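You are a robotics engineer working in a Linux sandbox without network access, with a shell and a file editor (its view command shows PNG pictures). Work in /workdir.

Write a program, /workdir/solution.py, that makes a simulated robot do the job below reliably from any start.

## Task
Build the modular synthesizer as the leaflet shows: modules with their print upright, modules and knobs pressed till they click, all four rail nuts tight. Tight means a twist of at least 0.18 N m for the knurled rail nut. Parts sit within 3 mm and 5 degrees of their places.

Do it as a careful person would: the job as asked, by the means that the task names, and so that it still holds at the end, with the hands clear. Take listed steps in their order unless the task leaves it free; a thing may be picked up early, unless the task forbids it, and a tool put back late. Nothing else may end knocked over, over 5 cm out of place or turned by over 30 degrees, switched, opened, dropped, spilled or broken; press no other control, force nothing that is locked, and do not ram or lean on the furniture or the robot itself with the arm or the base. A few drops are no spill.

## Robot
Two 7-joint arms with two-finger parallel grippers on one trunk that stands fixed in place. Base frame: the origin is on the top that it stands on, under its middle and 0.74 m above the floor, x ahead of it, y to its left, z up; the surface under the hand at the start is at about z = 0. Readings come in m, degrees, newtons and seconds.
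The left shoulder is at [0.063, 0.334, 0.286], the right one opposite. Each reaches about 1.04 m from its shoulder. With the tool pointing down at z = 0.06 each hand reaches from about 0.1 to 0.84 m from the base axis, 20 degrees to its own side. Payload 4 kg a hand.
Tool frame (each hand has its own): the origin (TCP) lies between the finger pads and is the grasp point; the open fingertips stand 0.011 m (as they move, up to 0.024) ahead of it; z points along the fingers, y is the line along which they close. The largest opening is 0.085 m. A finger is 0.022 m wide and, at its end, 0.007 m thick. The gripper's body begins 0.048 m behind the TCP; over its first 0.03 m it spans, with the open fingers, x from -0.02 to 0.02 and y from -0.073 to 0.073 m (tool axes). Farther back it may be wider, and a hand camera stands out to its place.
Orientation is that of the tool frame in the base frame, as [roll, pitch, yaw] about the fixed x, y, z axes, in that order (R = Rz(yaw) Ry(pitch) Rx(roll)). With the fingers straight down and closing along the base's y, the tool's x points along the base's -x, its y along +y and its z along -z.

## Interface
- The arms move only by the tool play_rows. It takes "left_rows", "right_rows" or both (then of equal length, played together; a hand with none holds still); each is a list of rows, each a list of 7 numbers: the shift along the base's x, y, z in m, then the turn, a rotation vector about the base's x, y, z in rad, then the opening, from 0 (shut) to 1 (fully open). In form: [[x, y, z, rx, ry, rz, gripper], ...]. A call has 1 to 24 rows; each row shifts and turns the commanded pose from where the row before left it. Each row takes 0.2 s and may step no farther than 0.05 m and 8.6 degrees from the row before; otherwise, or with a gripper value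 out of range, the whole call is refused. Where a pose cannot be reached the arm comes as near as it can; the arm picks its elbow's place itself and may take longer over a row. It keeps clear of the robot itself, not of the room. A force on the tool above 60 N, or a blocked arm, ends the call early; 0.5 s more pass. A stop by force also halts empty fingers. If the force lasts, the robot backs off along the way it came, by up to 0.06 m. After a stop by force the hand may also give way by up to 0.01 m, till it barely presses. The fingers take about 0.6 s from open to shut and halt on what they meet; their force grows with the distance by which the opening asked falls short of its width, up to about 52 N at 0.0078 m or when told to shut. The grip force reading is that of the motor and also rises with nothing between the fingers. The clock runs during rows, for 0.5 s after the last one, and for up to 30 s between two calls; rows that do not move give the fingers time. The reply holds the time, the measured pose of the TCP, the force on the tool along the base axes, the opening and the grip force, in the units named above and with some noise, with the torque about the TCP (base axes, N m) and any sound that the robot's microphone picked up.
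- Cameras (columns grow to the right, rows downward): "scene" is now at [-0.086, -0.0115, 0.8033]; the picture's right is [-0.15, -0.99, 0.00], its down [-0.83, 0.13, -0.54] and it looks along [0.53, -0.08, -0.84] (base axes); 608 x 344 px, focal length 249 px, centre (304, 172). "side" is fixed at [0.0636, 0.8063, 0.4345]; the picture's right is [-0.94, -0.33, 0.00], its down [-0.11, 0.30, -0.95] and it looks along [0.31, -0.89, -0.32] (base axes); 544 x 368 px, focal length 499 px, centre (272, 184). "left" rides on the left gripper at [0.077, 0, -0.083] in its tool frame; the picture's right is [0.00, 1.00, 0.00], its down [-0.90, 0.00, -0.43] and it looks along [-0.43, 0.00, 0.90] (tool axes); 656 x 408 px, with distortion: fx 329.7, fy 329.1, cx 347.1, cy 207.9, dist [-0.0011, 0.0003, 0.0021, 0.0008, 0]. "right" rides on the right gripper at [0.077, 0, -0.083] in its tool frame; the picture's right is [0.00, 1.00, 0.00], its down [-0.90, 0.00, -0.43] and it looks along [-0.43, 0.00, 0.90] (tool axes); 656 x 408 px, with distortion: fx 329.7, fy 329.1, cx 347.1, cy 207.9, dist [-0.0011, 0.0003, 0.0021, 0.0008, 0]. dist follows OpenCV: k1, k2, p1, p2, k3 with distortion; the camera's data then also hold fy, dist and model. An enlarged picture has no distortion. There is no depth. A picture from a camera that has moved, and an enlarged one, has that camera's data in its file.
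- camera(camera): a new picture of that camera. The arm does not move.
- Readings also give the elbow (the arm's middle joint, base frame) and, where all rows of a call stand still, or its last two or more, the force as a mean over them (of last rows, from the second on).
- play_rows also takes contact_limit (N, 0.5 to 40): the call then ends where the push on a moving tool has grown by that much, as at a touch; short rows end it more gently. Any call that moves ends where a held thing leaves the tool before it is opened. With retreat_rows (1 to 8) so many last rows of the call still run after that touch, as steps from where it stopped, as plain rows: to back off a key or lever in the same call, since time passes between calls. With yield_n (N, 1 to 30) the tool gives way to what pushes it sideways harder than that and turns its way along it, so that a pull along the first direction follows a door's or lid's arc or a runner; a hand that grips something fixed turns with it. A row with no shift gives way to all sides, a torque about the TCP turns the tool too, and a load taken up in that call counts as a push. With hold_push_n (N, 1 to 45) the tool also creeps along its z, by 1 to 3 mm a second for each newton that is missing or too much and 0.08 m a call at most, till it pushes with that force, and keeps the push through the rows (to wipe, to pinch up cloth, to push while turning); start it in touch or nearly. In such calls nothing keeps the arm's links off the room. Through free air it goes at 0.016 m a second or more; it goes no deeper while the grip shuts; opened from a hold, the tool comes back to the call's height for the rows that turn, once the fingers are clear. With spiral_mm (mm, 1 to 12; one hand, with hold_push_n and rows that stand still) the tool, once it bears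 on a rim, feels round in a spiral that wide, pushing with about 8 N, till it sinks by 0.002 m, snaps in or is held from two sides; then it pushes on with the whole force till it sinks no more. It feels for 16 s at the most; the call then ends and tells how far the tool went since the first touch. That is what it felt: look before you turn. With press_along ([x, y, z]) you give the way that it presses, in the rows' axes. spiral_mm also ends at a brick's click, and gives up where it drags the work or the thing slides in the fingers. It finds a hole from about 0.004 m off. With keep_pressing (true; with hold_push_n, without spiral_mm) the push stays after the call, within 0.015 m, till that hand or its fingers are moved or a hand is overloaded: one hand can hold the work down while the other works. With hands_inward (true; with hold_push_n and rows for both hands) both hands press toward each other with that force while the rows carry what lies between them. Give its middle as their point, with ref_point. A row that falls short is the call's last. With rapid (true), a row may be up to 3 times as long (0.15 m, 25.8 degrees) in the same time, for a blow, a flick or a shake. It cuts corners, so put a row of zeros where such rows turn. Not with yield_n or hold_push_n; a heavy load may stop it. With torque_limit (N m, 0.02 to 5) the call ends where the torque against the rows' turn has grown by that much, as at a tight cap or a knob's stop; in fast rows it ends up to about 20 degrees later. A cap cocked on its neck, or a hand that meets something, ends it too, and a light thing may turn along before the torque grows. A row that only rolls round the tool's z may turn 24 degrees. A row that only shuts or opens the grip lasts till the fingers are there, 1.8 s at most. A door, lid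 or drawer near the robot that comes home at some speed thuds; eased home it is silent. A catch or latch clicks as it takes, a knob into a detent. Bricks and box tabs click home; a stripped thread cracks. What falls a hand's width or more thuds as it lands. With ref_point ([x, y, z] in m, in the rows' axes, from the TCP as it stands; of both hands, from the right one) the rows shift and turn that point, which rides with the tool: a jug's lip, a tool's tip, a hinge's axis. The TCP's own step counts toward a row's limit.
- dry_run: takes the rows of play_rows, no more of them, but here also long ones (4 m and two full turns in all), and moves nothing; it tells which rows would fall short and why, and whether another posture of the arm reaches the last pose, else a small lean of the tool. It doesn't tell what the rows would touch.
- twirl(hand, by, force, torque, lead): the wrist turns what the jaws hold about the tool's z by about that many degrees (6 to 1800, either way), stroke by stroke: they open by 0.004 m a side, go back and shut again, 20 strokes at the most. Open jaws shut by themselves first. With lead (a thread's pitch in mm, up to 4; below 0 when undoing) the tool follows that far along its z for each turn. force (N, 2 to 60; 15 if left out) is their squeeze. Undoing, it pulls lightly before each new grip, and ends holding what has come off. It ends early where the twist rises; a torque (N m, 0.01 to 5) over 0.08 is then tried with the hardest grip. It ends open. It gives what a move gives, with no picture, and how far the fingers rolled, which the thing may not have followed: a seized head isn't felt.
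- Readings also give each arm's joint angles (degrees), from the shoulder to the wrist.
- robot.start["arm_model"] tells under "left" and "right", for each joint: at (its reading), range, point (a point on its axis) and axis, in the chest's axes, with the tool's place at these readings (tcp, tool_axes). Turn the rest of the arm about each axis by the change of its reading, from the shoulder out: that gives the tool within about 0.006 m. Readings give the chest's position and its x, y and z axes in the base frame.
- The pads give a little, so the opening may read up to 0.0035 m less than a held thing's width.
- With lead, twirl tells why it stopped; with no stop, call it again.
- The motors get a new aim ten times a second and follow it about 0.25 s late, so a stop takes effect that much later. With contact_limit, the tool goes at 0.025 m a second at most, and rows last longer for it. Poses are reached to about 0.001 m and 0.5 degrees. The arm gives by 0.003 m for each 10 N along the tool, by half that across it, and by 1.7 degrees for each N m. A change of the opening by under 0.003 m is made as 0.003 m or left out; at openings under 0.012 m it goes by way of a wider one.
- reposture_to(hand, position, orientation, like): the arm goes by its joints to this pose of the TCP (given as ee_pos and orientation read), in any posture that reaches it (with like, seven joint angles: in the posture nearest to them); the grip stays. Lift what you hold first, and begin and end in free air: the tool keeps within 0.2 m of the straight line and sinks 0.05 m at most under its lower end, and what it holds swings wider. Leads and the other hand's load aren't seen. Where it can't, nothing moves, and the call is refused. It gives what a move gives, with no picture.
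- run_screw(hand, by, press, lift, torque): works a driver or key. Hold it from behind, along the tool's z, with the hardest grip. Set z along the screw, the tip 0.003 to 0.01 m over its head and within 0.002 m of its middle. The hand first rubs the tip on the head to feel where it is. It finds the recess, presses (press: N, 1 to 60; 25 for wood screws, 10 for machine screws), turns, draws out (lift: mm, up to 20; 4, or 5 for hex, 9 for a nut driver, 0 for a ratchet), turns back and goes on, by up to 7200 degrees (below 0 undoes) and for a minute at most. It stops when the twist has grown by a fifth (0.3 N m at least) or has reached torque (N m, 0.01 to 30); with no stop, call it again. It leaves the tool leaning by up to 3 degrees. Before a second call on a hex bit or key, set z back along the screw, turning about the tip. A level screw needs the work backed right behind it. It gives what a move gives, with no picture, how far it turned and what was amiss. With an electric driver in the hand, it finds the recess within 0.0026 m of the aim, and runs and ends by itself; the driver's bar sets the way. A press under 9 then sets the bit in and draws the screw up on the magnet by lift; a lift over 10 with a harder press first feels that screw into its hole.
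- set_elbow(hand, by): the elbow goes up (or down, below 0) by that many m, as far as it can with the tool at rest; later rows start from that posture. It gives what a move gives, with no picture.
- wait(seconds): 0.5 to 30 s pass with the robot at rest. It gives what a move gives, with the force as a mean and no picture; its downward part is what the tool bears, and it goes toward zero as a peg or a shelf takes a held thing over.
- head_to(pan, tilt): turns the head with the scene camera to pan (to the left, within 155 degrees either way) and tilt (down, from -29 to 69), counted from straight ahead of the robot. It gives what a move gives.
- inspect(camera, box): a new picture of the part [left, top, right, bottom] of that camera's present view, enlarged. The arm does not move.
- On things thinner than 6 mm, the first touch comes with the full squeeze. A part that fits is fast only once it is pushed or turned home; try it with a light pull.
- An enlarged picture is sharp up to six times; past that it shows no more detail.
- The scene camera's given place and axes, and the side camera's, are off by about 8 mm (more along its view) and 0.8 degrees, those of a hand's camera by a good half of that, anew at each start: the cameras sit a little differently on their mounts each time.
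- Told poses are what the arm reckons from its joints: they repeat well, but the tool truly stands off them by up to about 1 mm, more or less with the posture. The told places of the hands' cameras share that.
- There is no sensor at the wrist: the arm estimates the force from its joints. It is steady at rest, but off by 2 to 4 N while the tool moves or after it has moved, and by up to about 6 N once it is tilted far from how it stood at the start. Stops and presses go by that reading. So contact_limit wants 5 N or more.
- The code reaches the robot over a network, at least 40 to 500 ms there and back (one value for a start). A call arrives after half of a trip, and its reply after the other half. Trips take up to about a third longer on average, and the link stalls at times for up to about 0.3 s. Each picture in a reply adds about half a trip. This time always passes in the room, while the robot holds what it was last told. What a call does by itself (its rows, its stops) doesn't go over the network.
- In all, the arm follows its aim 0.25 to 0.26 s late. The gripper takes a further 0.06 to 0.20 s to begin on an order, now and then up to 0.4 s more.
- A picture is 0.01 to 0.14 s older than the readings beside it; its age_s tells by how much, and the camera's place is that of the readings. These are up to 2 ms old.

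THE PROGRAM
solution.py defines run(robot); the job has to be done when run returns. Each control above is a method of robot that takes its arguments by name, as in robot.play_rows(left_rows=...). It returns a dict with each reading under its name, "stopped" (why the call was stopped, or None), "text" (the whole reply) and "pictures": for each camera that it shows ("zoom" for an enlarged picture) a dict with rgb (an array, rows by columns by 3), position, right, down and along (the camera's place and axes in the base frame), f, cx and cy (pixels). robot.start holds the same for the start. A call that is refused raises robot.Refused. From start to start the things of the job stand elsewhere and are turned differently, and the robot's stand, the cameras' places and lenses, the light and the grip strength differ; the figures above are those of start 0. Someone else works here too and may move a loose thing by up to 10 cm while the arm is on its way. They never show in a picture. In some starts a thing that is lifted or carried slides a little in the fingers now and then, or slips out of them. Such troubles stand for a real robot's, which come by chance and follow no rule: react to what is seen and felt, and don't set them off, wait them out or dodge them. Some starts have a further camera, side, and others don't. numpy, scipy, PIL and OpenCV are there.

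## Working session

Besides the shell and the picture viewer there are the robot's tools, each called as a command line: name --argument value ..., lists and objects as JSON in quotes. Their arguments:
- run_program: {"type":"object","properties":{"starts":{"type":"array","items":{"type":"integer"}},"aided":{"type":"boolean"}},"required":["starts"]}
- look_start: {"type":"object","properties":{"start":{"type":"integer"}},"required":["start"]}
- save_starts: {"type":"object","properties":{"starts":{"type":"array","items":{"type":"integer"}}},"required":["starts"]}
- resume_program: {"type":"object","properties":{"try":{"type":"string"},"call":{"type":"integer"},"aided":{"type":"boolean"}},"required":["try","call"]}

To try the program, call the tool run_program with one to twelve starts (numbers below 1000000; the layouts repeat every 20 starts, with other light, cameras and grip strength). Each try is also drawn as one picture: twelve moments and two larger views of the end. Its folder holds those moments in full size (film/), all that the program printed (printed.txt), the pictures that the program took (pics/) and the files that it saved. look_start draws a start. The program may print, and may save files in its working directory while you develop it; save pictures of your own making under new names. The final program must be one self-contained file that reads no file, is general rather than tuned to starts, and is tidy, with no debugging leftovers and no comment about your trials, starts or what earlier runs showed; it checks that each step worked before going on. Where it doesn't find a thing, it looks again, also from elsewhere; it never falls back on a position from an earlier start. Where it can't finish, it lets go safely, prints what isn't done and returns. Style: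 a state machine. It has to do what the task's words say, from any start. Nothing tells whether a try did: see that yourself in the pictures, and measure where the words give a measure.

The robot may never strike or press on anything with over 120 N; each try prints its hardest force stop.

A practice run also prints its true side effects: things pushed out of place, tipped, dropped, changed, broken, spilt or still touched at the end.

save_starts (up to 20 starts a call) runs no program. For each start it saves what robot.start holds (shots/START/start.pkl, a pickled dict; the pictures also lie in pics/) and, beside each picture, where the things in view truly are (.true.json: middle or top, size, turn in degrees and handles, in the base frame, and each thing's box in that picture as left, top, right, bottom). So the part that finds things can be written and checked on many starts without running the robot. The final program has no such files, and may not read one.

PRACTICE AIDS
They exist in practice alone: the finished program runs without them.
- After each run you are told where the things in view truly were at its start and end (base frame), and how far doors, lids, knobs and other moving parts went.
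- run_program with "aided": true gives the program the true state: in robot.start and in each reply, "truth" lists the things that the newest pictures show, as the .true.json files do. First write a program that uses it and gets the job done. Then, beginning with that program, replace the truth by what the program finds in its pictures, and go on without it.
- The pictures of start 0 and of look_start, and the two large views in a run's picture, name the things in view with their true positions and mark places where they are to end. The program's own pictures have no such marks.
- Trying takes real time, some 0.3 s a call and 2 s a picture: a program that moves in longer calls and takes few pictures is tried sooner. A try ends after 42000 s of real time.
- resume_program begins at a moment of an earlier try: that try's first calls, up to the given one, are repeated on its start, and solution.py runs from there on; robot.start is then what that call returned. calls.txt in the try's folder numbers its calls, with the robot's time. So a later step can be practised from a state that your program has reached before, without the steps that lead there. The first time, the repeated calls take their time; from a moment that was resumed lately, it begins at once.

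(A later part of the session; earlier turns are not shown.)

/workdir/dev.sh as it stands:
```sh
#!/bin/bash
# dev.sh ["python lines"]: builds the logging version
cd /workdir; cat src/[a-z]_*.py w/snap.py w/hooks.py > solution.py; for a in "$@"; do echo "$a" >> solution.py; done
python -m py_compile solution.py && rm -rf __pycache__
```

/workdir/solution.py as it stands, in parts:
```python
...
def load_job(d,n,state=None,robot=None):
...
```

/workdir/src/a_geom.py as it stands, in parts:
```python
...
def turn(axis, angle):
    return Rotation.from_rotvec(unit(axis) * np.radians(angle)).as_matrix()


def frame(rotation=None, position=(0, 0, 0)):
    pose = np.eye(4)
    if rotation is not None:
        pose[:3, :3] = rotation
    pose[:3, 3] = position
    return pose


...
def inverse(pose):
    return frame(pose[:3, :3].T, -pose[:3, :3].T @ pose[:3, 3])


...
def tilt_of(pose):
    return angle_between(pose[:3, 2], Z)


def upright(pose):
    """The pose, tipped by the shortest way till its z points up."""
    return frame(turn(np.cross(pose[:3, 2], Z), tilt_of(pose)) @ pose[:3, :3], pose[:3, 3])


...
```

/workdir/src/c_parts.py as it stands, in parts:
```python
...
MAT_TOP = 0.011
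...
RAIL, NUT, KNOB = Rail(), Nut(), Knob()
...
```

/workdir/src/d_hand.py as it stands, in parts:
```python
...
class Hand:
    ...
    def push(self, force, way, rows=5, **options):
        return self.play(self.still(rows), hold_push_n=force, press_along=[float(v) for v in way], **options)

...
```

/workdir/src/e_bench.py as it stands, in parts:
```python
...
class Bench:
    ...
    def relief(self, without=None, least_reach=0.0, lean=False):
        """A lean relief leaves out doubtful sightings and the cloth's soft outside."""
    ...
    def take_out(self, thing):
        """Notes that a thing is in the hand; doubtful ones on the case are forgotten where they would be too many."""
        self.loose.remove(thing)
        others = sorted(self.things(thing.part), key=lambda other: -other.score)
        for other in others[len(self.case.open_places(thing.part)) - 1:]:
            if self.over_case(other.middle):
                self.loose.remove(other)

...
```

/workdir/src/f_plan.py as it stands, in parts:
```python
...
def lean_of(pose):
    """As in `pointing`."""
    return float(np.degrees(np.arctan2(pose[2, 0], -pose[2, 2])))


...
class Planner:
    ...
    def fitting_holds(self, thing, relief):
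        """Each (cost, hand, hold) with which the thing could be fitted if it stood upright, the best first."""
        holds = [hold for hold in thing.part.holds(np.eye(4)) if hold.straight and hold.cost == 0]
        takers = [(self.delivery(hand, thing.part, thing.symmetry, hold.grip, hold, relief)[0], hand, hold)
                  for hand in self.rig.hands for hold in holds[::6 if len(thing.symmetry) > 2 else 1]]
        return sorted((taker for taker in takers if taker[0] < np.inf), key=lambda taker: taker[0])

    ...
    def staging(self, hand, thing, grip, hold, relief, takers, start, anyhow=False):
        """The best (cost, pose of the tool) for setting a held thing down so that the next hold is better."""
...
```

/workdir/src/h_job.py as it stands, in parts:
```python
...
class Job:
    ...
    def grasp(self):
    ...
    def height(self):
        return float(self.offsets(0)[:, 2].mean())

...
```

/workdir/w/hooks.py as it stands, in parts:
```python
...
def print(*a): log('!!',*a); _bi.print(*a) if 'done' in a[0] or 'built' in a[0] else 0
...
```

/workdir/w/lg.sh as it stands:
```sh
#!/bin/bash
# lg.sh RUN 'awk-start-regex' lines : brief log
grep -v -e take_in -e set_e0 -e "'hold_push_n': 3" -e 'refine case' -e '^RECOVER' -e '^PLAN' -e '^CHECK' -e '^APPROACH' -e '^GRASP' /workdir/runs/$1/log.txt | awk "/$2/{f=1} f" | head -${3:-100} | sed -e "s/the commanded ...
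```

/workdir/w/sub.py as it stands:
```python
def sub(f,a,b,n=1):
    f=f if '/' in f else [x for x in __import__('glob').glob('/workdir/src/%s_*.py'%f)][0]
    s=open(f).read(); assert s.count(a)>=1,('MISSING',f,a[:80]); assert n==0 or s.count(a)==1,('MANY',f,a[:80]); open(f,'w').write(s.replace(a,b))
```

```bash
cd /workdir; cat > w/e.py <<'E'
from sub import sub
sub('h','''        text += hand.push(7, -Z, **({"spiral_mm": 4} if part is not RAIL and self.height() > high else {}))["text"]
''','''        text += hand.push(7, -Z)["text"]
        if part is not RAIL and self.height() > high:
            text += hand.push(7, -Z, spiral_mm=4)["text"]
''')
E
cd w && python e.py; cd ..; grep -n -e '^[A-Z]* \[5[6-9][0-9]' -e '^[A-Z]* \[6[0-2][0-9]' -e '!!' runs/023_start62/log.txt | head -40 | cut -c1-160; cat src/f_plan.py
```

```text
165:!! approach: the clamp rail is not where it was
345:RELEASE [562 t1328 real 2231] offsets [0.0 0.3 5.8]
347:TIGHTEN [564 t1332 real 2239] 
349:TIGHTEN [569 t1402 real 2406] 
351:TIGHTEN [572 t1477 real 2578] 
353:CHECK [574 t1518 real 2674] 
356:CHOOSE [577 t1520 real 2677] r elbow 0.67 j[  46   24   54  117  -25   50 -129]
357:FIND [577 t1520 real 2677] rail nut [510.6 -564.7 20.0]
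361:PLAN [584 t1531 real 2689] 
363:APPROACH [584 t1531 real 2690] 
365:GRASP [588 t1538 real 2695] 
367:ALIGN [595 t1551 real 2712] 
369:!! align: the right hand was stopped: stopped in row 9 (right hand): the held thing left the tool; the commanded pose is now the measured one
370:RECOVER [597 t1554 real 2716] 
372:CHOOSE [603 t1562 real 2724] r elbow 0.68 j[ -17   19  -12  107   17   55 -100]
373:FIND [603 t1562 real 2724] rail nut [441.1 -527.5 20.0]
376:PLAN [607 t1566 real 2731] 
378:APPROACH [607 t1566 real 2732] 
380:GRASP [611 t1574 real 2738] 
382:ALIGN [620 t1590 real 2758] 
388:SEAT [629 t1600 real 2775] lower right rail nut offsets [0.6 0.1 0.3]
430:!! Not done: lower right rail nut, upper knob of the oscillator module, lower knob of the oscillator module, upper knob of the wobbler module, upper knob of


# ---------------------------------------------------------------- planning

HOVER, RELEASE = 0.03, 0.007
RESTAGE = 6.0


def lean_of(pose):
    """As in `pointing`."""
    return float(np.degrees(np.arctan2(pose[2, 0], -pose[2, 2])))


def way_up(pose):
    """The way nearest to upright along which the open fingers leave what lies between them."""
    return unit(Z - pose[:3, 1] * pose[2, 1])


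Plan = collections.namedtuple("Plan", "hand hold cost direct")


class Planner:
    """Chooses holds, places to set things down, places to look from, and ways between them."""

    def __init__(self, rig, bench):
        self.rig, self.bench = rig, bench

    def ease(self, hand, pose):
        """As the hand's own ease, also a little higher up and clear of the other arm at rest."""
        other = self.rig.other(hand)
        arm = np.linspace(other.shoulder[:2], other.rest[:2, 3], 6)
        tool = pose[:2, 3] - np.outer((0, 0.15, WRIST_TO_TCP), pose[:2, 2])
        apart = np.linalg.norm(arm[:, None] - tool, axis=-1).min()
        return min(hand.ease(pose), hand.ease(shifted(pose, 0.07 * Z)), (apart - 0.15) / 0.08)

    def strain(self, hand, pose, shape, relief):
        """What a pose of the tool costs in reach and in clearance; infinite where it cannot be taken."""
        points = apply(pose, shape)
        gap = relief.gap(points)
        if gap < 0.0007:
            return np.inf
        ease = self.ease(hand, pose)
        if ease < 0.1:
            return np.inf
        crowding = sum(cost * (relief.gap(points, margin) < 0.0007) for margin, cost in ((1, 5), (2, 2), (4, 0.7)))
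        return 4 * (1 - ease) ** 2 + crowding + 0.5 * (gap < 0.002) + abs(lean_of(pose)) / 25

    # fitting and setting down

    def delivery(self, hand, part, symmetry, grip, hold, relief, place=None):
        """The best (cost, place, goal) to which this hand can bring a part that it holds so."""
        case = self.bench.case
        shape = tool_shape(hold.width + RELEASE, hold.width)
        best = (np.inf, None, None)
        for rank, place in enumerate([place] if place else case.open_places(part)):
            for angle in symmetry:
                goal = case.pose @ place.pose @ flat(0, 0, 0, angle)
                tool = goal @ grip
                askew = abs(wrap(tool_yaw(tool) - yaw_of(case.pose) - 90, 180))
                if askew > part.most_askew:
                    continue
                cost = 0.05 * rank + (askew / 25) ** 2 * (part.reach < 0.05)
                if part is NUT:
                    cost += abs(hand.wrist_turn(tool)) / 180
                if cost < best[0]:
                    best = min(best, (cost + self.strain(hand, tool, shape, relief), place, goal), key=lambda b: b[0])
            if best[0] < 0.05 * rank + 0.8:
                break
        return best

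    def fitting_holds(self, thing, relief):
        """Each (cost, hand, hold) with which the thing could be fitted if it stood upright, the best first."""
        holds = [hold for hold in thing.part.holds(np.eye(4)) if hold.straight and hold.cost == 0]
        takers = [(self.delivery(hand, thing.part, thing.symmetry, hold.grip, hold, relief)[0], hand, hold)
                  for hand in self.rig.hands for hold in holds[::6 if len(thing.symmetry) > 2 else 1]]
        return sorted((taker for taker in takers if taker[0] < np.inf), key=lambda taker: taker[0])

    def postures(self, part, grip, hold, anyhow=False):
        """How a held part can be set on the mat: (cost, lean of the tool, its height, whether the part lies).

        Anyhow, it may also topple, or drop the last bit from between the fingers.
        """
        standing = lean_of(grip)
        options = [(rest / 9, standing - np.sign(standing) * rest, False)
                   for rest in range(0, part.settles + 1, 9) if rest == 0 or abs(standing) > rest + 25]
        if hold.rough:
            options = [(12, hold.lean, True)]
        elif part.lying_height and abs(standing) > 40:
            options.append((12, standing - np.sign(standing) * 90, True))
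        if anyhow:
            options = [(0, np.clip(standing, -30, 45), False)]
        postures = []
        for cost, lean, lies in options:
            if -40 <= lean <= 62:
                tool = frame(pointing(0, lean))
                part_depth = -apply(tool @ inverse(grip), part.shape())[:, 2].min()
                drop = max(0.0, 0.0012 - apply(tool, tool_shape(hold.opening, hold.width))[:, 2].min() - part_depth)
                if drop < 0.004 or anyhow:
                    postures.append((cost + 700 * drop + abs(lean) / 25, lean, MAT_TOP + part_depth + drop, lies))
        return sorted(postures)

    def staging(self, hand, thing, grip, hold, relief, takers, start, anyhow=False):
        """The best (cost, pose of the tool) for setting a held thing down so that the next hold is better."""
        part, case = thing.part, self.bench.case
        shape, body = tool_shape(hold.opening, hold.width), part.shape()
        ticks = [np.arange(-half + 0.03, half - 0.029, 0.02) for half in MAT_HALF]
        spots = apply(self.bench.mat, np.stack(np.meshgrid(*ticks, 0), axis=-1).reshape(-1, 3))
        spots = spots[relief.height(spots, 12) < MAT_TOP + 0.001]
        goal = (case.pose @ case.open_places(part)[0].pose)[:3, 3]
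        detours = 2 * np.linalg.norm(spots - start, axis=1) + np.linalg.norm(spots - goal, axis=1)
        if part.reach < 0.05:
            detours += sum(cost * (relief.height(spots, margin) > MAT_TOP + 0.001) for margin, cost in ((18, 1.5), (26, 0.5)))
        best = (np.inf, None)
        postures = self.postures(part, grip, hold, anyhow)
        for (cost, lean, height, lies), index in itertools.product(postures, np.argsort(detours)):
            if cost + detours[index] >= best[0]:
                continue
            for yaw in range(0, 360, 15):
                tool = frame(pointing(yaw, lean))
                tool[:3, 3] = [*(spots[index] - apply(tool @ inverse(grip), part.middle))[:2], height]
                total = cost + detours[index] + abs(wrap(yaw - tool_yaw(hand.pose))) / 720
                if total >= best[0] or hand.ease(tool) < 0.1:
                    continue
                placed = tool @ inverse(grip)
                outline = apply(placed, body)
                if relief.height(outline, 4).max() > MAT_TOP + 0.001 or relief.height(outline).min() < MAT_TOP - 0.001:
                    continue
                total += self.strain(hand, tool, shape, relief) - abs(lean) / 25
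                if total < best[0]:
                    total += self.righting(part, placed, relief) if lies else self.retaking(placed, takers, relief)
                    best = min(best, (total, tool), key=lambda b: b[0])
            if best[0] < cost + detours[index] + 0.4:
                break
        return best

    def retaking(self, pose, takers, relief):
        """How much more than the least it costs to take a part that stands there and to fit it."""
        best, pose = (np.inf if takers else 0.0), upright(pose)
        for cost, hand, hold in takers:
            if cost - takers[0][0] < best and hand.ease(pose @ hold.grip) > 0.2:
                strain = self.strain(hand, pose @ hold.grip, tool_shape(hold.opening, hold.width), relief)
                best = min(best, cost - takers[0][0] + strain)
        return best

    def righting(self, part, pose, relief):
        """What it costs to take a part that lies there from its top's side, so as to stand it up."""
        closing = pose[:3, :3].T @ unit(np.cross(pose[:3, 2], Z))
        holds = [Hold(part.pinch_height * Z, sign * closing, part.width, 0.009, 0.0035, lean)
                 for sign in (1, -1) for lean in (-68, 68)]
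        tool = next(pose @ hold.grip for hold in holds if -30 < lean_of(pose @ hold.grip) < 0)
        return min(self.strain(hand, tool, tool_shape(holds[0].opening, part.width), relief) for hand in self.rig.hands)

    def grasp(self, thing, tight=False, lean=False):
        """Which hand takes a thing, how, and whether it goes straight to the case; None where no hold has room."""
        part, relief = thing.part, self.bench.relief(thing, lean=lean)
        grasps = []
        for hold in part.holds(thing.pose, tight):
            tool = thing.pose @ hold.grip
            for hand in self.rig.hands:
                if -40 <= lean_of(tool) <= 62 and hand.ease(tool) > 0.1:
                    cost = hold.cost + self.strain(hand, tool, tool_shape(hold.opening, hold.width), relief)
                    cost += 0.6 * (hand is not self.rig.working) + abs(wrap(tool_yaw(tool) - tool_yaw(hand.pose))) / 500
                    cost += 4 * sum(hand is h and angle_between(tool[:3, 0] - tool[:3, 2], p[:3, 0] - p[:3, 2]) < 15
                                    for h, p in thing.tried)
                    grasps += [(cost, hand, hold)] if cost < np.inf else []
        grasps.sort(key=lambda grasp: grasp[0])
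        best = Plan(None, None, np.inf, False)
        for cost, hand, hold in grasps:
            if hold.straight and cost < best.cost:
                cost += self.delivery(hand, part, thing.symmetry, hold.grip, hold, relief)[0]
                best = min(best, Plan(hand, hold, cost, True), key=lambda plan: plan.cost)
        if best.cost > RESTAGE:
            takers, tried = self.fitting_holds(thing, relief), collections.Counter()
            more = RESTAGE + min([np.inf] + [taker[0] for taker in takers])
            bounds = [(cost + more + min([np.inf] + [p[0] for p in self.postures(part, hold.grip, hold)]), cost, hand, hold)
                      for cost, hand, hold in grasps if cost + more < best.cost]
            for bound, cost, hand, hold in sorted(bounds, key=lambda entry: entry[0]):
                if bound < best.cost - 0.5 and tried[hand] < 5:
                    tried[hand] += 1
                    cost += more + self.staging(hand, thing, hold.grip, hold, relief, takers, thing.middle)[0]
                    best = min(best, Plan(hand, hold, cost, False), key=lambda plan: plan.cost)
        return best if best.hand else None

    # looking and moving

    def stations(self, thing, hands):
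        """(hand, pose) from which a thing shows well, the best first."""
        part, relief, screen = thing.part, self.bench.relief(), self.bench.relief(without=thing)
        outline = thing.outline()
        outline = outline[outline[:, 2] > np.median(outline[:, 2]) - 0.001]
        options = []
        for hand, yaw, lean in itertools.product(hands, range(0, 360, 30), (0, 15, 30, -12)):
            if part is RAIL:
                yaw = yaw_of(thing.pose) + 90 + (yaw + 60) // 180 * 180 + wrap(yaw, 180) / 6
            pose = hand.camera_at(thing.middle, part.distance, pointing(yaw, lean), (0.53, 0.36))
            ease = self.ease(hand, pose)
            if ease > 0.1 and relief.gap(apply(pose, tool_shape(FULL_OPENING, FULL_OPENING)), 5) > 0.012:
                eye = (pose @ hand.mount)[:3, 3]
                cost = (2 * (1 - ease) + 8 * screen.hides(eye, outline).mean() + abs(lean - 8) / 40
                        + abs(wrap(yaw - tool_yaw(hand.pose))) / 300 + 0.6 * (hand is not self.rig.working)
                        + 1.5 * np.linalg.norm(pose[:2, 3] - hand.shoulder[:2])
                        + 3 * sum(np.linalg.norm(eye - other) < 0.06 for other in thing.poor_eyes))
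                options.append((cost, hand, pose))
        return [option[1:] for option in sorted(options, key=lambda option: option[0])]

    def side_steps(self, hand, pose):
        """Poses for a second picture of a part, a little aside from the first."""
        relief, shape = self.bench.relief(), tool_shape(FULL_OPENING, FULL_OPENING)
        along = unit((pose[:3, 2] + 0.01 * pose[:3, 1]) * [1, 1, 0])
        poses = [shifted(hand.pose, 0.07 * turn(Z, angle) @ along) for angle in (0, 180, 45, -45, 135, -135, 90, -90)]
        return [aside for aside in poses if self.ease(hand, aside) > 0.1 and relief.gap(apply(aside, shape), 5) > 0.012
                and not relief.hides((aside @ hand.mount)[:3, 3], pose[:3, 3] + 0.03 * Z)]

    def twirling(self, hand, nut):
        """The tool's pose straight over a nut, with the wrist free to turn both ways."""
        grip = Hold(NUT.pinch_height * Z, Y, NUT.width, 0, NUT.pinch_depth).grip
        tools = [flat(*nut[:3, 3], yaw) @ grip for yaw in range(0, 360, 5)]
        return min(tools, key=lambda tool: abs(wrap(tool_yaw(tool) - tool_yaw(hand.pose)))
                   + 3 * max(0.0, abs(hand.wrist_turn(tool)) - 140))

    @staticmethod
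    def within_reach(hand, pose):
        """The pose, drawn toward or away from the shoulder till the arm holds it with ease."""
        way = unit((pose[:3, 3] - hand.shoulder) * [1, 1, 0])
        for shift in sorted(np.arange(-0.3, 0.3, 0.01), key=abs):
            if hand.ease(shifted(pose, shift * way)) > 0.3:
                return shifted(pose, shift * way)
        return pose

    @staticmethod
    def arc(hand, start, end, radii):
        """Poses on a curve round the shoulder, with the wrist between two distances from it."""
        (_, _, spin), = hand.legs([end]) if np.allclose(start, hand.pose) else hand.legs([start, end])[1:]
        wrists = [hand.wrist(start), hand.wrist(end)]
        swing = wrap(heading(wrists[1]) - heading(wrists[0]))
        shares = np.linspace(0, 1, int(max(abs(swing) / 25, abs(spin) / 45)) + 2)
        poses = sweep(start, end, spin, shares)
        for share, pose in zip(shares, poses):
            radius = np.clip(np.interp(share, (0, 1), [np.hypot(*wrist[:2]) for wrist in wrists]), *radii)
            wrist = hand.shoulder + radius * turn(Z, heading(wrists[0]) + share * swing)[:, 0]
            pose[:2, 3] = (wrist + WRIST_TO_TCP * pose[:3, 2])[:2]
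        return poses

    def shape(self, hand, load):
        return np.vstack([tool_shape(round(hand.width, 3), round(hand.width, 3)), load])

    @staticmethod
    def bearable(hand, postures, relief):
        """Tells whether an arm can pass through these joint angles, or at least fares no worse than at the first."""
        slack = [hand.chain.slack(joints) for joints in postures]
        elbows = np.array([hand.chain.forward(joints)[1][3] for joints in postures[1::2] + postures[-1:]])
        return min(slack) > min(slack[0] - 1, 2) and relief.gap(elbows, 30) > 0.06

    def routes(self, hand, end, load, most_twist):
        """Ways to a pose, the best first: low, but clear of any loose part that may have been moved into them."""
        relief, start, shape = self.bench.relief(), hand.pose, self.shape(hand, load)
        options, far = [], np.linalg.norm(end[:2, 3] - start[:2, 3]) > 0.03
        tallest = MAT_TOP + max([0.0] + [thing.part.shape(0.05)[:, 2].max() for thing in self.bench.loose if far])
        for radii in (None, (0.33, 0.6), (0.33, 0.47), (0.42, 0.55), (0.33, 0.36)):
            corners = [start] + (self.arc(hand, start, end, radii) if radii else []) + [end]
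            height = max(pose[2, 3] + 0.014 - relief.gap(apply(pose, shape), 5, tallest)
                         for pose in [start] + hand.steps(corners, 0.012))
            if height > 0.42:
                continue
            way = [shifted(pose, Z * max(0.0, height - pose[2, 3])) for pose in corners] + [end]
            way = [pose for pose, last in zip(way, [start] + way) if not np.allclose(pose, last, atol=2e-4)] or [end]
            postures = hand.foresee(hand.steps(way, 0.02))
            twist, climb = abs(postures[-1][2]), max(0.0, height - max(start[2, 3], end[2, 3]))
            if twist < most_twist and self.bearable(hand, postures, relief):
                options.append((len(hand.steps(way, 0.04)) + 60 * climb + twist / 3, way))
                if twist < 30 and height < 0.2:
                    break
        return [way for _, way in sorted(options, key=lambda option: option[0])]

    def swing(self, hand, end, load):
        """For a move by the joints: the way up from here, and joint angles that end high over a pose; or None.

        The shoulder turns along with the other joints, or else before or after them.
        """
        relief, shape = self.bench.relief(), self.shape(hand, load)
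        for clearance in (0.16, 0.24, 0.34):
            high = [shifted(pose, Z * max(0.0, clearance - apply(pose, shape)[:, 2].min())) for pose in (hand.pose, end)]
            way, goal = [high[0], self.within_reach(hand, high[0])], hand.plain_posture(self.within_reach(hand, high[1]))
            risen = hand.foresee(hand.steps(way, 0.02))[-1]
            for stops in ([goal], [np.append(goal[0], risen[1:]), goal], [np.append(risen[0], goal[1:]), goal]):
                postures = [joints for a, b in zip([risen] + stops, stops) for joints in np.linspace(a, b, 16)]
                gap = min(relief.gap(apply(hand.chain.forward(joints)[0], shape), 12) for joints in postures)
                if gap > 0.035 and self.bearable(hand, postures, relief) and hand.chain.slack(goal) > 2:
                    return way, stops
        return None
```

```bash
cd /workdir; sed -n 268,385p src/c_parts.py; cat w/util.py | head -60
```

```text
        middle = apply(guess, self.middle)
        sight = (middle - views[0].eye) / (middle - views[0].eye)[2]
        slopes = (0,) if len(views) == 1 else (0, -3, 3, -7, 7, -12, 12)
        fits = []
        for floor, slope, along in itertools.product(floors, slopes, (0, -0.025, 0.025)):
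            rotation = turn(Z, yaw_of(guess)) @ turn(Y, slope)
            top = floor + self.height + self.half_length * abs(rotation[2, 0])
            pose = frame(rotation, middle + sight * (top - middle[2]) - rotation @ (self.middle + along * X))
            pose = search_pose(views, self.edges, pose, 0.014, 3, blockers)
            slack = (0.005, 0.005, 0.005, 0.5, 3, 3) if slope else (0.005, 0.005, 0, 0, 0, 3)
            fit = fit_pose(views, self.edges, pose, slack, blockers, (0.004, 0.002, 0.001, 0.0006))
            fits.append((fit.share + 0.04 * (slope == 0), fit))
            if fit.share > 0.95:
                break
        return max(fits, key=lambda entry: entry[0])[1]

    def in_doubt(self, fit):
        return fit.share < 0.85


def directions(count):
    """Unit vectors spread evenly over the sphere, straight up among them."""
    z = np.linspace(1, -1, count)
    around = np.arange(count) * np.pi * (3 - np.sqrt(5))
    return np.stack([np.sqrt(1 - z * z) * np.cos(around), np.sqrt(1 - z * z) * np.sin(around), z], axis=1)


def about_axis(axis):
    """A rotation whose z is that axis; its x is level."""
    x = unit(np.cross(axis, Z)) if np.hypot(*axis[:2]) > 1e-6 else X
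    return np.array([x, np.cross(axis, x), axis]).T


class RoundPart(Part):
    """A small turned part, made of drums (radius, bottom, top), with circles on its end faces."""

    reach, distance = 0.018, 0.22
    marks = np.zeros((1, 3))
    symmetry = tuple(range(0, 360, 10))

    def __init__(self, drums, faces, tint):
        self.drums, self.faces, self.tint = drums, faces, tint
        self.blocks = [Drum(*drum) for drum in drums]
        self.height = drums[-1][2]
        self.middle = np.array([0, 0, self.height / 2])

    def edges(self, eye):
        edges = Edges()
        for radius, bottom, top in self.drums:
            if np.hypot(*eye[:2]) > radius:
                for side in (-1, 1):
                    outward = turn(Z, heading(eye) + side * np.degrees(np.arccos(radius / np.hypot(*eye[:2]))))[:, 0]
                    edges += line(radius * outward + bottom * Z, radius * outward + top * Z, outward, self.tint, 0.0015)
            for z, facing in ((bottom, -1), (top, 1)):
                rim = circle(0, 0, z, radius, self.tint, 32)
                near = np.sum((eye - rim.points) * rim.outward, axis=1) > 0
                rim.outward = rim.outward + facing * Z
                edges += rim[~near if (eye[2] - z) * facing > 0 else near]
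        sight = edges.points[:, None] + unit(eye - edges.points)[:, None] * np.linspace(-0.024, 0.024, 25)[:, None]
        edges = edges[np.all([block.distance(sight).min(axis=1) > -0.0003 for block in self.blocks], axis=0)]
        for radius, z, facing, tint, count in self.faces:
            if unit(eye - z * Z)[2] * facing > 0.15:
                edges += circle(0, 0, z, radius, tint, count)
        return edges

    def holds(self, pose, tight=False):
        """Pinches across the part's axis; in a tight spot also shallow and rough ones, and near the fingers' edge."""
        point, stands = self.pinch_height * Z, abs(pose[2, 2]) > np.cos(np.radians(4))
        level = pose[:3, :3].T @ unit(np.cross(pose[:3, 2], Z))
        closings = circle(0, 0, 0, 1, ANY, 36).points if stands else (level, -level)
        offsets = (0,) if stands and not tight else (0, -0.003, 0.003, -0.006, 0.006)
        depths = (self.pinch_depth, 0.005, 0.0035) + ((0.0015, -0.0007) if tight and stands else ())
        holds = []
        for closing, lean in itertools.product(closings, range(-180, 180, 12 if stands else 6)):
            ahead = pose[:3, :3] @ turn(closing, lean) @ -Z
            if angle_between(ahead, -Z) < (38 if stands else 62):
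                holds += [Hold(point, closing, self.width, 0.009, depth, lean, across, 120 * abs(across) + 1.5 * rank,
                               straight=abs(across) < 0.004 and rank < 2)
                          for rank, depth in enumerate(depths) for across in offsets]
        for closing in circle(0, 0, 0, 1, ANY, 24).points @ pose[:3, :3] if tight and not stands else ():
            extent = (self.shape() - self.middle) @ closing
            point = self.middle + closing * (extent.min() + extent.max()) / 2
            holds += [Hold(point, closing, np.ptp(extent), 0.008, 0.005, lean, across, 5 + 120 * abs(across), down=-pose[2, :3])
                      for lean in range(-36, 61, 12) for across in (0, -0.004, 0.004)]
        return holds

    def outline(self, view, pose, origin, zoom, size):
        """A small picture of the part's shape, with its middle at the origin."""
        image = np.zeros((size, size), np.float32)
        for radius, bottom, top, value in self.shades(view, pose):
            points = np.vstack([circle(0, 0, z, radius, ANY, 20).points for z in (bottom, top)])
            pixels = (view.project(apply(pose, points)) - origin) * zoom + (size - 1) / 2
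            cv2.fillConvexPoly(image, cv2.convexHull(np.int32(pixels * 16)), value, cv2.LINE_8, 4)
        return cv2.GaussianBlur(image, (0, 0), 0.7)

    def shades(self, view, pose):
        return [(*drum, 1.0) for drum in self.drums]

    def edge_scores(self, view, pose, origin, zoom, maps, size):
        """How well the part's edges lie on those of a picture, for each shift of it."""
        edges = self.edges(apply(inverse(pose), view.eye)).moved(pose)
        pixels = view.project(edges.points)
        along = view.project(edges.points + 1e-4 * edges.along) - pixels
        bins = np.rint(np.arctan2(along[:, 0], -along[:, 1]) / np.pi * len(maps)).astype(int) % len(maps)
        corners = np.clip(np.rint((pixels - origin) * zoom).astype(int) + size // 2, 0, size - 1)
        span = maps.shape[1] - size + 1
        return np.mean([maps[k, y:y + span, x:x + span] for k, (x, y) in zip(bins, corners)], axis=0)

    def guesses(self, views, middle, height, rises, axes, count):
        """The poses near a place whose shape and edges are most like what the pictures show."""
        cell, size, margin = 0.001, 41, 24
        ticks = np.arange(-16, 17) * cell
        sight = (middle - views[0].eye) / (middle - views[0].eye)[2]
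        middle = middle + sight * (height - middle[2])
        square = np.stack(np.meshgrid(ticks, ticks, 0), axis=-1).reshape(-1, 3)
        places = np.vstack([middle + sight * rise + square for rise in rises])
        crops = []
        for view in views:
import pickle,sys,glob
for f in sorted(glob.glob('/workdir/src/[a-z]_*.py')): exec(compile(open(f).read(),f,'exec'))
exec(open('/workdir/w/snap.py').read())
np.set_printoptions(precision=4,suppress=True,linewidth=200)
NOM=frame(np.array([[0,-.90283,-.43],[1,0,0],[0,-.43,.90283]]),(0.0769,0,-0.083))
def told(p): return frame(Rotation.from_matrix(np.array([p['right'],p['down'],p['along']]).T).as_matrix(),p['position'])
def draw(view,edges,img=None,k=2,col=(0,255,0)):
    if img is None: img=cv2.resize((view.rgb[:,:,::-1]*255).astype(np.uint8),None,fx=k,fy=k,interpolation=cv2.INTER_CUBIC)
    P=edges.points if hasattr(edges,'points') else edges
    for u in view.project(P): cv2.circle(img,(int((u[0]+.5)*k*16-8),int((u[1]+.5)*k*16-8)),16,col,-1,cv2.LINE_AA,4)
    return img
def grid(ims,cols,W=None,name='/workdir/w/a.png'):
    if W: ims=[cv2.resize(i,(W,int(W*i.shape[0]/i.shape[1])),interpolation=cv2.INTER_AREA) for i in ims]
    h=max(i.shape[0] for i in ims); w=max(i.shape[1] for i in ims)
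    ims=[np.pad(i,((0,h-i.shape[0]),(0,w-i.shape[1]),(0,0))) for i in ims]
    while len(ims)%cols: ims.append(np.zeros_like(ims[0]))
    cv2.imwrite(name,np.vstack([np.hstack(ims[i:i+cols]) for i in range(0,len(ims),cols)]))
def fit_dims(views,model,d0,free,pose=np.eye(4),reaches=(.002,.001,.0006),blockers=()):
    """model(d,eye)->Edges with constant count per view"""
    x=np.zeros(len(free))
    def D(x):
        d=dict(d0)
        for k,v in zip(free,x): d[k]=d0[k]+v*(1e-3 if not k.startswith('a') else 1)
        return d
    for reach in reaches:
        T=[]
        for v in views:
            eye=apply(inverse(pose),v.eye); e=model(D(x),eye); keep=v.sees(apply(pose,e.points),blockers,margin=5)
            if keep.sum()>3: t=Trace(v,e[keep],pose,reach); T.append((v,eye,keep,t)+t.peaks())
        def res(x): return np.concatenate([robust((t.offset_of(v.project(apply(pose,model(D(x),eye).points[keep])))-off)[found],max(.7,.3*reach*t.scale)) for v,eye,keep,t,off,found in T]+[x*.02])
        R=least_squares(res,x,max_nfev=30); x=R.x
    d=D(x); print({k:round(float(d[k])*(1000 if not k.startswith('a') else 1),2) for k in free},'med',round(np.median(abs(R.fun)),3),len(R.fun))
    return d
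def ln(a,b,o,t,n=12): return line(a,b,o,t,np.linalg.norm(np.subtract(a,b))/(n+.5))
def rc(x0,x1,y0,y1,z,t): return ln((x0,y0,z),(x1,y0,z),-Y,t)+ln((x0,y1,z),(x1,y1,z),Y,t)+ln((x0,y0,z),(x0,y1,z),-X,t)+ln((x1,y0,z),(x1,y1,z),X,t)
def rectify(view,pose,z,x0,x1,y0,y1,res=.0002):
    xs,ys=np.meshgrid(np.arange(x0,x1,res),np.arange(y1,y0,-res))
    im=(view.colours(apply(pose,np.stack([xs,ys,0*xs+z],-1)))[:,:,::-1]*255).astype(np.uint8).copy()
    for t in np.arange(np.ceil(x0*100),x1*100): c=int((t/100-x0)/res); cv2.line(im,(c,0),(c,8),(0,255,255)); cv2.putText(im,'%d'%(t*10),(c+2,18),0,.35,(0,255,255))
    for t in np.arange(np.ceil(y0*100),y1*100): c=int((y1-t/100)/res); cv2.line(im,(0,c),(8,c),(0,255,255)); cv2.putText(im,'%d'%(t*10),(10,c+4),0,.35,(0,255,255))
    return im
def rundir(n):
    return sorted(glob.glob('/workdir/runs/%03d_*'%n))[-1]
def load_views(d):
    out={}; f=open(d+'/views.pkl','rb')
    while True:
        try: m=pickle.load(f)
        except EOFError: break
        im=cv2.imread(d+'/v%04d.png'%m['n'])
        if im is None: continue
        v=View(dict(rgb=im[:,:,::-1],f=m['focal'][0],cx=m['centre'][0]+.5,cy=m['centre'][1]+.5),m['pose'],[b.moved(m['tool']) for b in finger_blocks(m['width'],.0015)])
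        v.tool=m['tool']; v.tag=m['tag']; v.n=m['n']; v.meta=m; out[m['n']]=v
    return out
def truth(s):
    import json
    th={}
    for f in glob.glob(f'/workdir/shots/{s%20}/pics/*.true.json'):
        for t in json.load(open(f))['things']: th[(t['name'],tuple(t['centre']))]=t
    return list(th.values())
import re
```

```bash
cd /workdir; cat > w/t_flip.py <<'E'
exec(open('w/util.py').read())
import time
job,st,n=load_job('runs/023_start62',607,'PLAN')
th=job.thing; print(th.part.name,th.pose[:3,3],tilt_of(th.pose))
for part in (NUT,KNOB):
  for xy in ((.441,-.527),(.3,-.35),(.55,-.1)):
    job,st,n=load_job('runs/023_start62',607,'PLAN'); th=job.thing; th.part=part; th.symmetry=part.symmetry
    th.pose=frame(turn(X,180),(*xy,MAT_TOP+part.height))
    print(part.name,xy)
    for k in range(4):
        t=time.time()
        plan=next(filter(None,(job.planner.grasp(th,tight,lean) for tight,lean in ((False,False),(True,False),(True,True)))),None)
        if plan is None: print('   none'); break
        tool=th.pose@plan.hold.grip
        print('   tilt %.0f'%tilt_of(th.pose),plan.hand.name,'cost %.1f'%plan.cost,plan.direct,'lean %.0f'%lean_of(tool),'holdlean',plan.hold.lean,'rough',plan.hold.rough,'%.0fs'%(time.time()-t))
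        if plan.direct: break
        job.bench.take_out(th); rel=job.bench.relief()
        takers=job.planner.fitting_holds(th,rel)
        c,tool=job.planner.staging(plan.hand,th,plan.hold.grip,plan.hold,rel,takers,th.middle)
        pose=tool@inverse(plan.hold.grip); print('      set down lean %.0f tilt %.0f at'%(lean_of(tool),tilt_of(pose)),pose[:3,3])
        if tilt_of(pose)<35: pose=upright(pose); pose[2,3]=MAT_TOP
        th.pose=pose; job.bench.loose.append(th)
E
python w/t_flip.py
```

```text
rail nut [ 0.4405 -0.5261  0.011 ] 0.0
rail nut (0.441, -0.527)
   tilt 180 right cost 32.0 False lean -36 holdlean 144 rough False 9s
      set down lean 54 tilt 90 at [ 0.4845 -0.5242  0.0236]
   tilt 90 right cost 14.1 False lean -12 holdlean 78 rough False 1s
      set down lean 60 tilt 18 at [ 0.5214 -0.5085  0.013 ]
   tilt 0 right cost 1.8 True lean -0 holdlean 0 rough False 1s
rail nut (0.3, -0.35)
   tilt 180 right cost 32.3 False lean -36 holdlean 144 rough False 13s
      set down lean 54 tilt 90 at [ 0.5207 -0.2432  0.0237]
   tilt 90 right cost 13.8 False lean -12 holdlean 78 rough False 1s
      set down lean 60 tilt 18 at [ 0.5213 -0.2485  0.013 ]
   tilt 0 right cost 1.8 True lean -0 holdlean 0 rough False 1s
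rail nut (0.55, -0.1)
   tilt 180 right cost 31.9 False lean -36 holdlean 144 rough False 20s
      set down lean 54 tilt 90 at [ 0.5207 -0.1232  0.0235]
   tilt 90 right cost 13.8 False lean -12 holdlean 78 rough False 1s
      set down lean 60 tilt 18 at [ 0.5207 -0.1484  0.0131]
   tilt 0 right cost 1.8 True lean -0 holdlean 0 rough False 1s
knob (0.441, -0.527)
   tilt 180 right cost 32.4 False lean -36 holdlean 144 rough False 12s
      set down lean 54 tilt 90 at [ 0.485  -0.5233  0.0231]
   tilt 90 right cost 12.8 False lean -18 holdlean 72 rough False 3s
      set down lean 54 tilt 18 at [ 0.5214 -0.5082  0.0143]
   tilt 0 right cost 0.7 True lean -0 holdlean 0 rough False 0s
knob (0.3, -0.35)
   tilt 180 right cost 32.4 False lean -36 holdlean 144 rough False 14s
      set down lean 54 tilt 90 at [ 0.5207 -0.2022  0.0231]
   tilt 90 right cost 12.4 False lean -18 holdlean 72 rough False 1s
      set down lean 54 tilt 18 at [ 0.5207 -0.2081  0.0143]
   tilt 0 right cost 0.7 True lean 0 holdlean 0 rough False 1s
knob (0.55, -0.1)
   tilt 180 right cost 32.0 False lean -36 holdlean 144 rough False 19s
      set down lean 54 tilt 90 at [ 0.5207 -0.1222  0.0231]
   tilt 90 right cost 12.3 False lean -18 holdlean 72 rough False 1s
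      set down lean 54 tilt 18 at [ 0.5207 -0.1281  0.0143]
   tilt 0 right cost 0.7 True lean -0 holdlean 0 rough False 1s
```

```bash
cd /workdir; ./dev.sh "RESUME=('023_start62',597,'RECOVER')" "STOP=lambda job,st: job.troubles>10 or sum(p.fast for p in job.case.places)>=13"
```

```text
(no output)
```

resume_program --try "023_start62" --call 597

```text
start 62: the program ran to its end; ended at 2047 s after 191 calls; force stops 0; side effects: none; picture: runs/027_start62/film.png
truly, at the start (base frame, m): module case middle [0.35, -0.15, 0.046], turned -90.0 degrees; clamp rail middle [0.475, -0.15, 0.017], turned -91.0 degrees; clamp rail middle [0.525, -0.15, 0.017], turned -89.0 degrees; oscillator module middle [0.485, 0.095, 0.035], turned -90.0 degrees; wobbler module middle [0.352, 0.221, 0.035], turned 148.0 degrees; filter module middle [0.517, 0.285, 0.035], turned 62.0 degrees; envelope module middle [0.485, -0.385, 0.035], turned -90.0 degrees; output module middle [0.32, 0.085, 0.035], turned -90.0 degrees; knurled rail nut middle [0.599, -0.541, 0.009], turned 69.0 degrees; knurled rail nut middle [0.51, -0.567, 0.019], turned -33.0 degrees; knurled rail nut middle [0.475, -0.468, 0.019], turned 80.0 degrees; knurled rail nut middle [0.549, -0.455, 0.019], turned 84.0 degrees; module knob middle [0.245, -0.479, 0.02], turned -128.0 degrees; module knob middle [0.203, -0.563, 0.009], turned 87.0 degrees; module knob middle [0.216, -0.418, 0.009], turned -155.0 degrees; module knob middle [0.335, -0.43, 0.02], turned -99.0 degrees
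truly, at the end (base frame, m): module case middle [0.35, -0.15, 0.046], turned -90.0 degrees; clamp rail middle [0.411, -0.149, 0.063], turned -90.0 degrees; clamp rail middle [0.29, -0.15, 0.063], turned 90.0 degrees; oscillator module middle [0.35, -0.053, 0.053], turned -90.0 degrees; wobbler module middle [0.35, -0.104, 0.053], turned -90.0 degrees; filter module middle [0.35, -0.152, 0.053], turned -90.0 degrees; envelope module middle [0.35, -0.206, 0.053], turned -90.0 degrees; output module middle [0.35, -0.254, 0.053], turned -90.0 degrees; knurled rail nut middle [0.411, -0.291, 0.076], turned 44.0 degrees; knurled rail nut middle [0.29, -0.291, 0.076], turned 107.0 degrees; knurled rail nut middle [0.289, -0.009, 0.076], turned -37.0 degrees; knurled rail nut middle [0.41, -0.009, 0.076], turned 92.0 degrees; module knob middle [0.245, -0.479, 0.02], turned -128.0 degrees; module knob middle [0.203, -0.563, 0.009], turned 87.0 degrees; module knob middle [0.216, -0.418, 0.009], turned -155.0 degrees; module knob middle [0.314, -0.053, 0.068], turned -90.0 degrees
```

```bash
cd /workdir; w/lg.sh 027_start62 '.' 110 190
```

```text
CHOOSE [603 t1562] r elbow 0.68 j[ -18   19  -12  107   17   54 -100]
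FIND [603 t1562] rail nut [440.6 -527.3 20.0]
    measure v[607] rail nut [440.7 -526.3 26.6] yaw -0.00 tilt 179.39 share 0.72 
    measure v[607, 610] rail nut [440.8 -526.3 26.8] yaw 0.00 tilt 179.39 share 0.81 
    grasp (False, False)None 
    grasp right cost 32.0 direct False lean -36 yaw 110 (8.7s)
    refine v615 moved [0.2 -0.5 -0.0] yaw -0.00 share 0.85 
   [618 t1596.4] r play_8 {lim: 10} p[444.9 -537.9 37.9] o[-179.5, 35.7, -69.6] F[0.8, 1.6, 1.6] w0.0344  
STAGE [621 t1602] 
    in_hand v622 [0.0 -0.3 0.0][ 0.  0. -0.] 
    in_hand v626 [0.1 0.0 0.0][-0.  0.  0.] 
   [627 t1614.8] r play_10 {lim: 11} p[490.2 -514.5 37.0] o[-179.8, -54.2, -120.0] F[-4.8, -2.6, 6.3] w0.0252  
FIND [629 t1618] rail nut [480.9 -531.5 24.9]
    measure v[634] rail nut [486.2 -526.6 24.7] yaw 148.28 tilt 89.92 share 0.72 
    measure v[634, 637] rail nut [486.4 -526.7 23.9] yaw 148.31 tilt 90.07 share 0.78 
    grasp right cost 14.0 direct False lean -12 yaw 58 
    refine v641 moved [0.0 0.4 0.0] yaw -0.00 share 0.86 
   [645 t1645.9] r play_8 {lim: 10} p[476.1 -543.1 38.7] o[179.8, 12.0, -121.6] F[-0.3, 1.0, 0.3] w0.0348  
STAGE [648 t1651] 
    in_hand v649 [0.5 0.0 0.0][ 0. -0.  0.] 
    in_hand v653 [0.1 -0.0 0.0][-0. -0. -0.] 
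   [654 t1660.8] r play_9 {lim: 11} p[523.8 -500.1 36.0] o[-179.6, -59.9, -105.3] F[-3.5, -4.3, 2.4] w0.0252  
FIND [656 t1664] rail nut [521.1 -510.4 20.3]
    measure v[661] rail nut [522.1 -508.4 11.0] yaw 0.00 tilt 0.00 share 0.83 
    grasp right cost 1.8 direct True lean 0 yaw 90 
    refine v666 moved [-0.3 0.1 0.0] yaw 0.00 share 0.88 
   [668 t1683.1] r play_8 {lim: 10} p[521.9 -508.0 37.8] o[179.9, 0.2, -90.1] F[-1.3, 0.1, 2.2] w0.0348  
ALIGN [671 t1689] 
    in_hand v675 [-0.6 -0.0 -0.0][ 0.  0. -0.] 
SEAT [676 t1696] lower right rail nut offsets [-0.2 -0.4 -0.5]
   [679 t1701.7] r play_7 {lim: 6} p[290.2 -291.2 106.4] o[180.0, -0.4, 0.0] F[-2.3, 1.1, 0.9] w0.0252  4 (right hand): TOUCH 
   [680 t1703.5] r play_5 {push: 7} p[289.7 -291.0 101.1] o[-179.9, -0.4, 0.0] F[-2.3, 0.8, 2.2] w0.0252  
RELEASE [680 t1704] offsets [-0.2 -0.1 5.2]
TIGHTEN [682 t1707] 
   [684 t1775.0] r twirl0 {'by': 1800.0, 'torque': 0.38, 'lead': 1.0} p[289.7 -291.1 99.9] o[179.7, -0.6, 109.7] F[-0.7, 1.1, 0.8] w0.038  ['fingers rolled: 970.0', 'strokes: 6']
TIGHTEN [684 t1775] 
    shows_fitted v692 lower right rail nut True [0.2 0.1 0.0][ 0. -0.  0.] share 0.83 
   [693 t1796.0] r play_15 {lim: 10} p[290.4 -290.4 98.2] o[179.7, 0.1, 110.2] F[-1.0, 0.3, 1.9] w0.038  
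   [699 t1869.5] r twirl0 {'by': 1550.0, 'torque': 0.38, 'lead': 1.0} p[289.6 -291.0 96.1] o[179.7, 0.0, 160.0] F[-0.7, 0.7, 1.5] w0.038  ['fingers rolled: 1030.0', 'strokes: 6']
TIGHTEN [699 t1870] 
    shows_fitted v707 lower right rail nut True [-0.1 0.4 0.0][-0.  0.  0.] share 0.95 
   [708 t1890.6] r play_15 {lim: 10} p[289.5 -291.7 96.3] o[-179.7, 0.0, 150.0] F[-1.0, -0.2, 1.7] w0.038  
   [713 t1914.3] r twirl0 {'by': 520.0000000000001, 'torque': 0.38, 'lead': 1.0} p[290.0 -290.8 96.2] o[179.7, -0.2, 27.7] F[-0.9, 0.6, 0.3] w0.038 the twist at the wrist rose to the torque 
    shows_fitted v716 lower right rail nut True [0.0 0.2 0.0][-0.  0.  0.] share 0.84 
CHOOSE [716 t1916] r elbow 0.71 j[ 40   3  33 136  -2  40  22]
FIND [716 t1916] knob [384.0 -367.2 16.5]
    measure v[722] knob [384.8 -370.5 11.0] yaw 0.00 tilt 0.00 share 0.90 
    pointer v722 -10 
    grasp right cost 1.2 direct True lean -0 yaw 260 
    refine v726 moved [-0.4 -0.2 0.0] yaw 0.00 share 0.93 
   [732 t1942.3] r play_8 {lim: 10} p[384.5 -370.8 39.1] o[179.9, 0.0, 80.3] F[0.2, 0.3, 1.7] w0.0288  
ALIGN [735 t1948] 
    in_hand v739 [0.1 0.0 0.0][-0.  0.  0.] 
    pointer v739 1 
SEAT [740 t1954] upper knob of the oscillator module offsets [0.6 -0.9 1.5]
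   [742 t1958.5] r play_7 {lim: 6} p[386.2 -53.6 96.6] o[179.8, 0.0, -0.2] F[-2.4, -0.4, 0.2] w0.0196  4 (right hand): TOUCH 
   [743 t1960.3] r play_5 {push: 7} p[386.2 -53.6 93.4] o[179.8, 0.2, -0.2] F[-3.7, 0.1, 2.2] w0.0196  
   [744 t1978.3] r play_5 {push: 7, 'spiral_mm': 4} p[384.4 -54.0 88.2] o[-179.4, -2.3, -0.5] F[4.1, 0.3, 11.3] w0.0196  ['the right tool went since the first touch: [-0.0018, -0.0005, -0.00
    in_hand v745 [-0.1 -0.1 0.0][-0.  0. -0.] 
    pointer v745 0 
PRESS [745 t1978] offsets [-1.0 -0.1 1.2]
   [746 t1980.6] r play_5 {push: 15} p[384.6 -53.8 87.1] o[-179.4, -2.2, -0.5] F[3.6, -0.1, 13.5] w0.0196  ['heard: snap']
RELEASE [746 t1981] offsets [-0.8 0.1 0.1]
    shows_fitted v751 upper knob of the oscillator module True [0.1 -0.5 0.0][-0.  0. -0.] share 0.84 
CHOOSE [751 t1986] r elbow 0.66 j[ 60  26  27 107 -15  47 -25]
FIND [751 t1986] knob [333.2 -432.1 16.5]
    measure v[757] knob [334.8 -430.5 11.0] yaw -0.00 tilt 0.00 share 0.88 
    pointer v757 -99 
    grasp right cost 2.6 direct True lean -0 yaw 171 
    refine v762 moved [-0.3 0.5 0.0] yaw -0.00 share 0.86 
   [768 t2014.8] r play_8 {lim: 10} p[335.1 -430.2 39.2] o[179.6, -0.1, -9.0] F[-1.7, 0.1, 0.4] w0.0288  
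ALIGN [771 t2020] 
    in_hand v774 [0.1 0.0 0.0][-0.  0. -0.] 
    pointer v774 1 
SEAT [775 t2024] lower knob of the oscillator module offsets [0.2 0.6 -0.5]
   [782 t2037.5] r play_7 {lim: 6} p[313.9 -53.9 88.2] o[-179.6, -0.1, -0.1] F[-1.4, 1.9, 1.3] w0.0196  7 (right hand): TOUCH 
   [783 t2039.3] r play_5 {push: 7} p[313.9 -53.6 88.1] o[-179.6, -0.1, -0.1] F[-2.0, 1.2, 5.5] w0.0196  
    in_hand v784 [-0.0 -0.0 0.0][0. 0. 0.] 
    pointer v784 1 
PRESS [784 t2039] offsets [0.0 0.5 1.2]
   [785 t2041.6] r play_5 {push: 15} p[313.9 -53.5 87.9] o[-179.6, -0.1, -0.1] F[-3.6, -0.6, 14.6] w0.0196  
   [786 t2043.6] r play_5 {push: 25} p[313.3 -53.6 86.9] o[-179.6, -0.2, -0.1] F[-4.8, -2.6, 24.7] w0.0196  ['heard: snap']
RELEASE [786 t2044] offsets [-0.5 0.5 0.0]
```

```bash
cd /workdir; cat > w/e.py <<'E'
from sub import sub
sub('h','''        text += hand.push(7, -Z)["text"]
''','''        text += hand.push(7, -Z, 12)["text"]
''')
E
cd w && python e.py; cd ..; rm -rf bak/src7; cp -r src bak/src7; ./dev.sh "STOP=lambda job,st: _time.time()-_T0>12000 or job.troubles>25"; df -h /workdir | tail -1
```

```text
/dev/vda        252G  9.1G   73G  12% /
```

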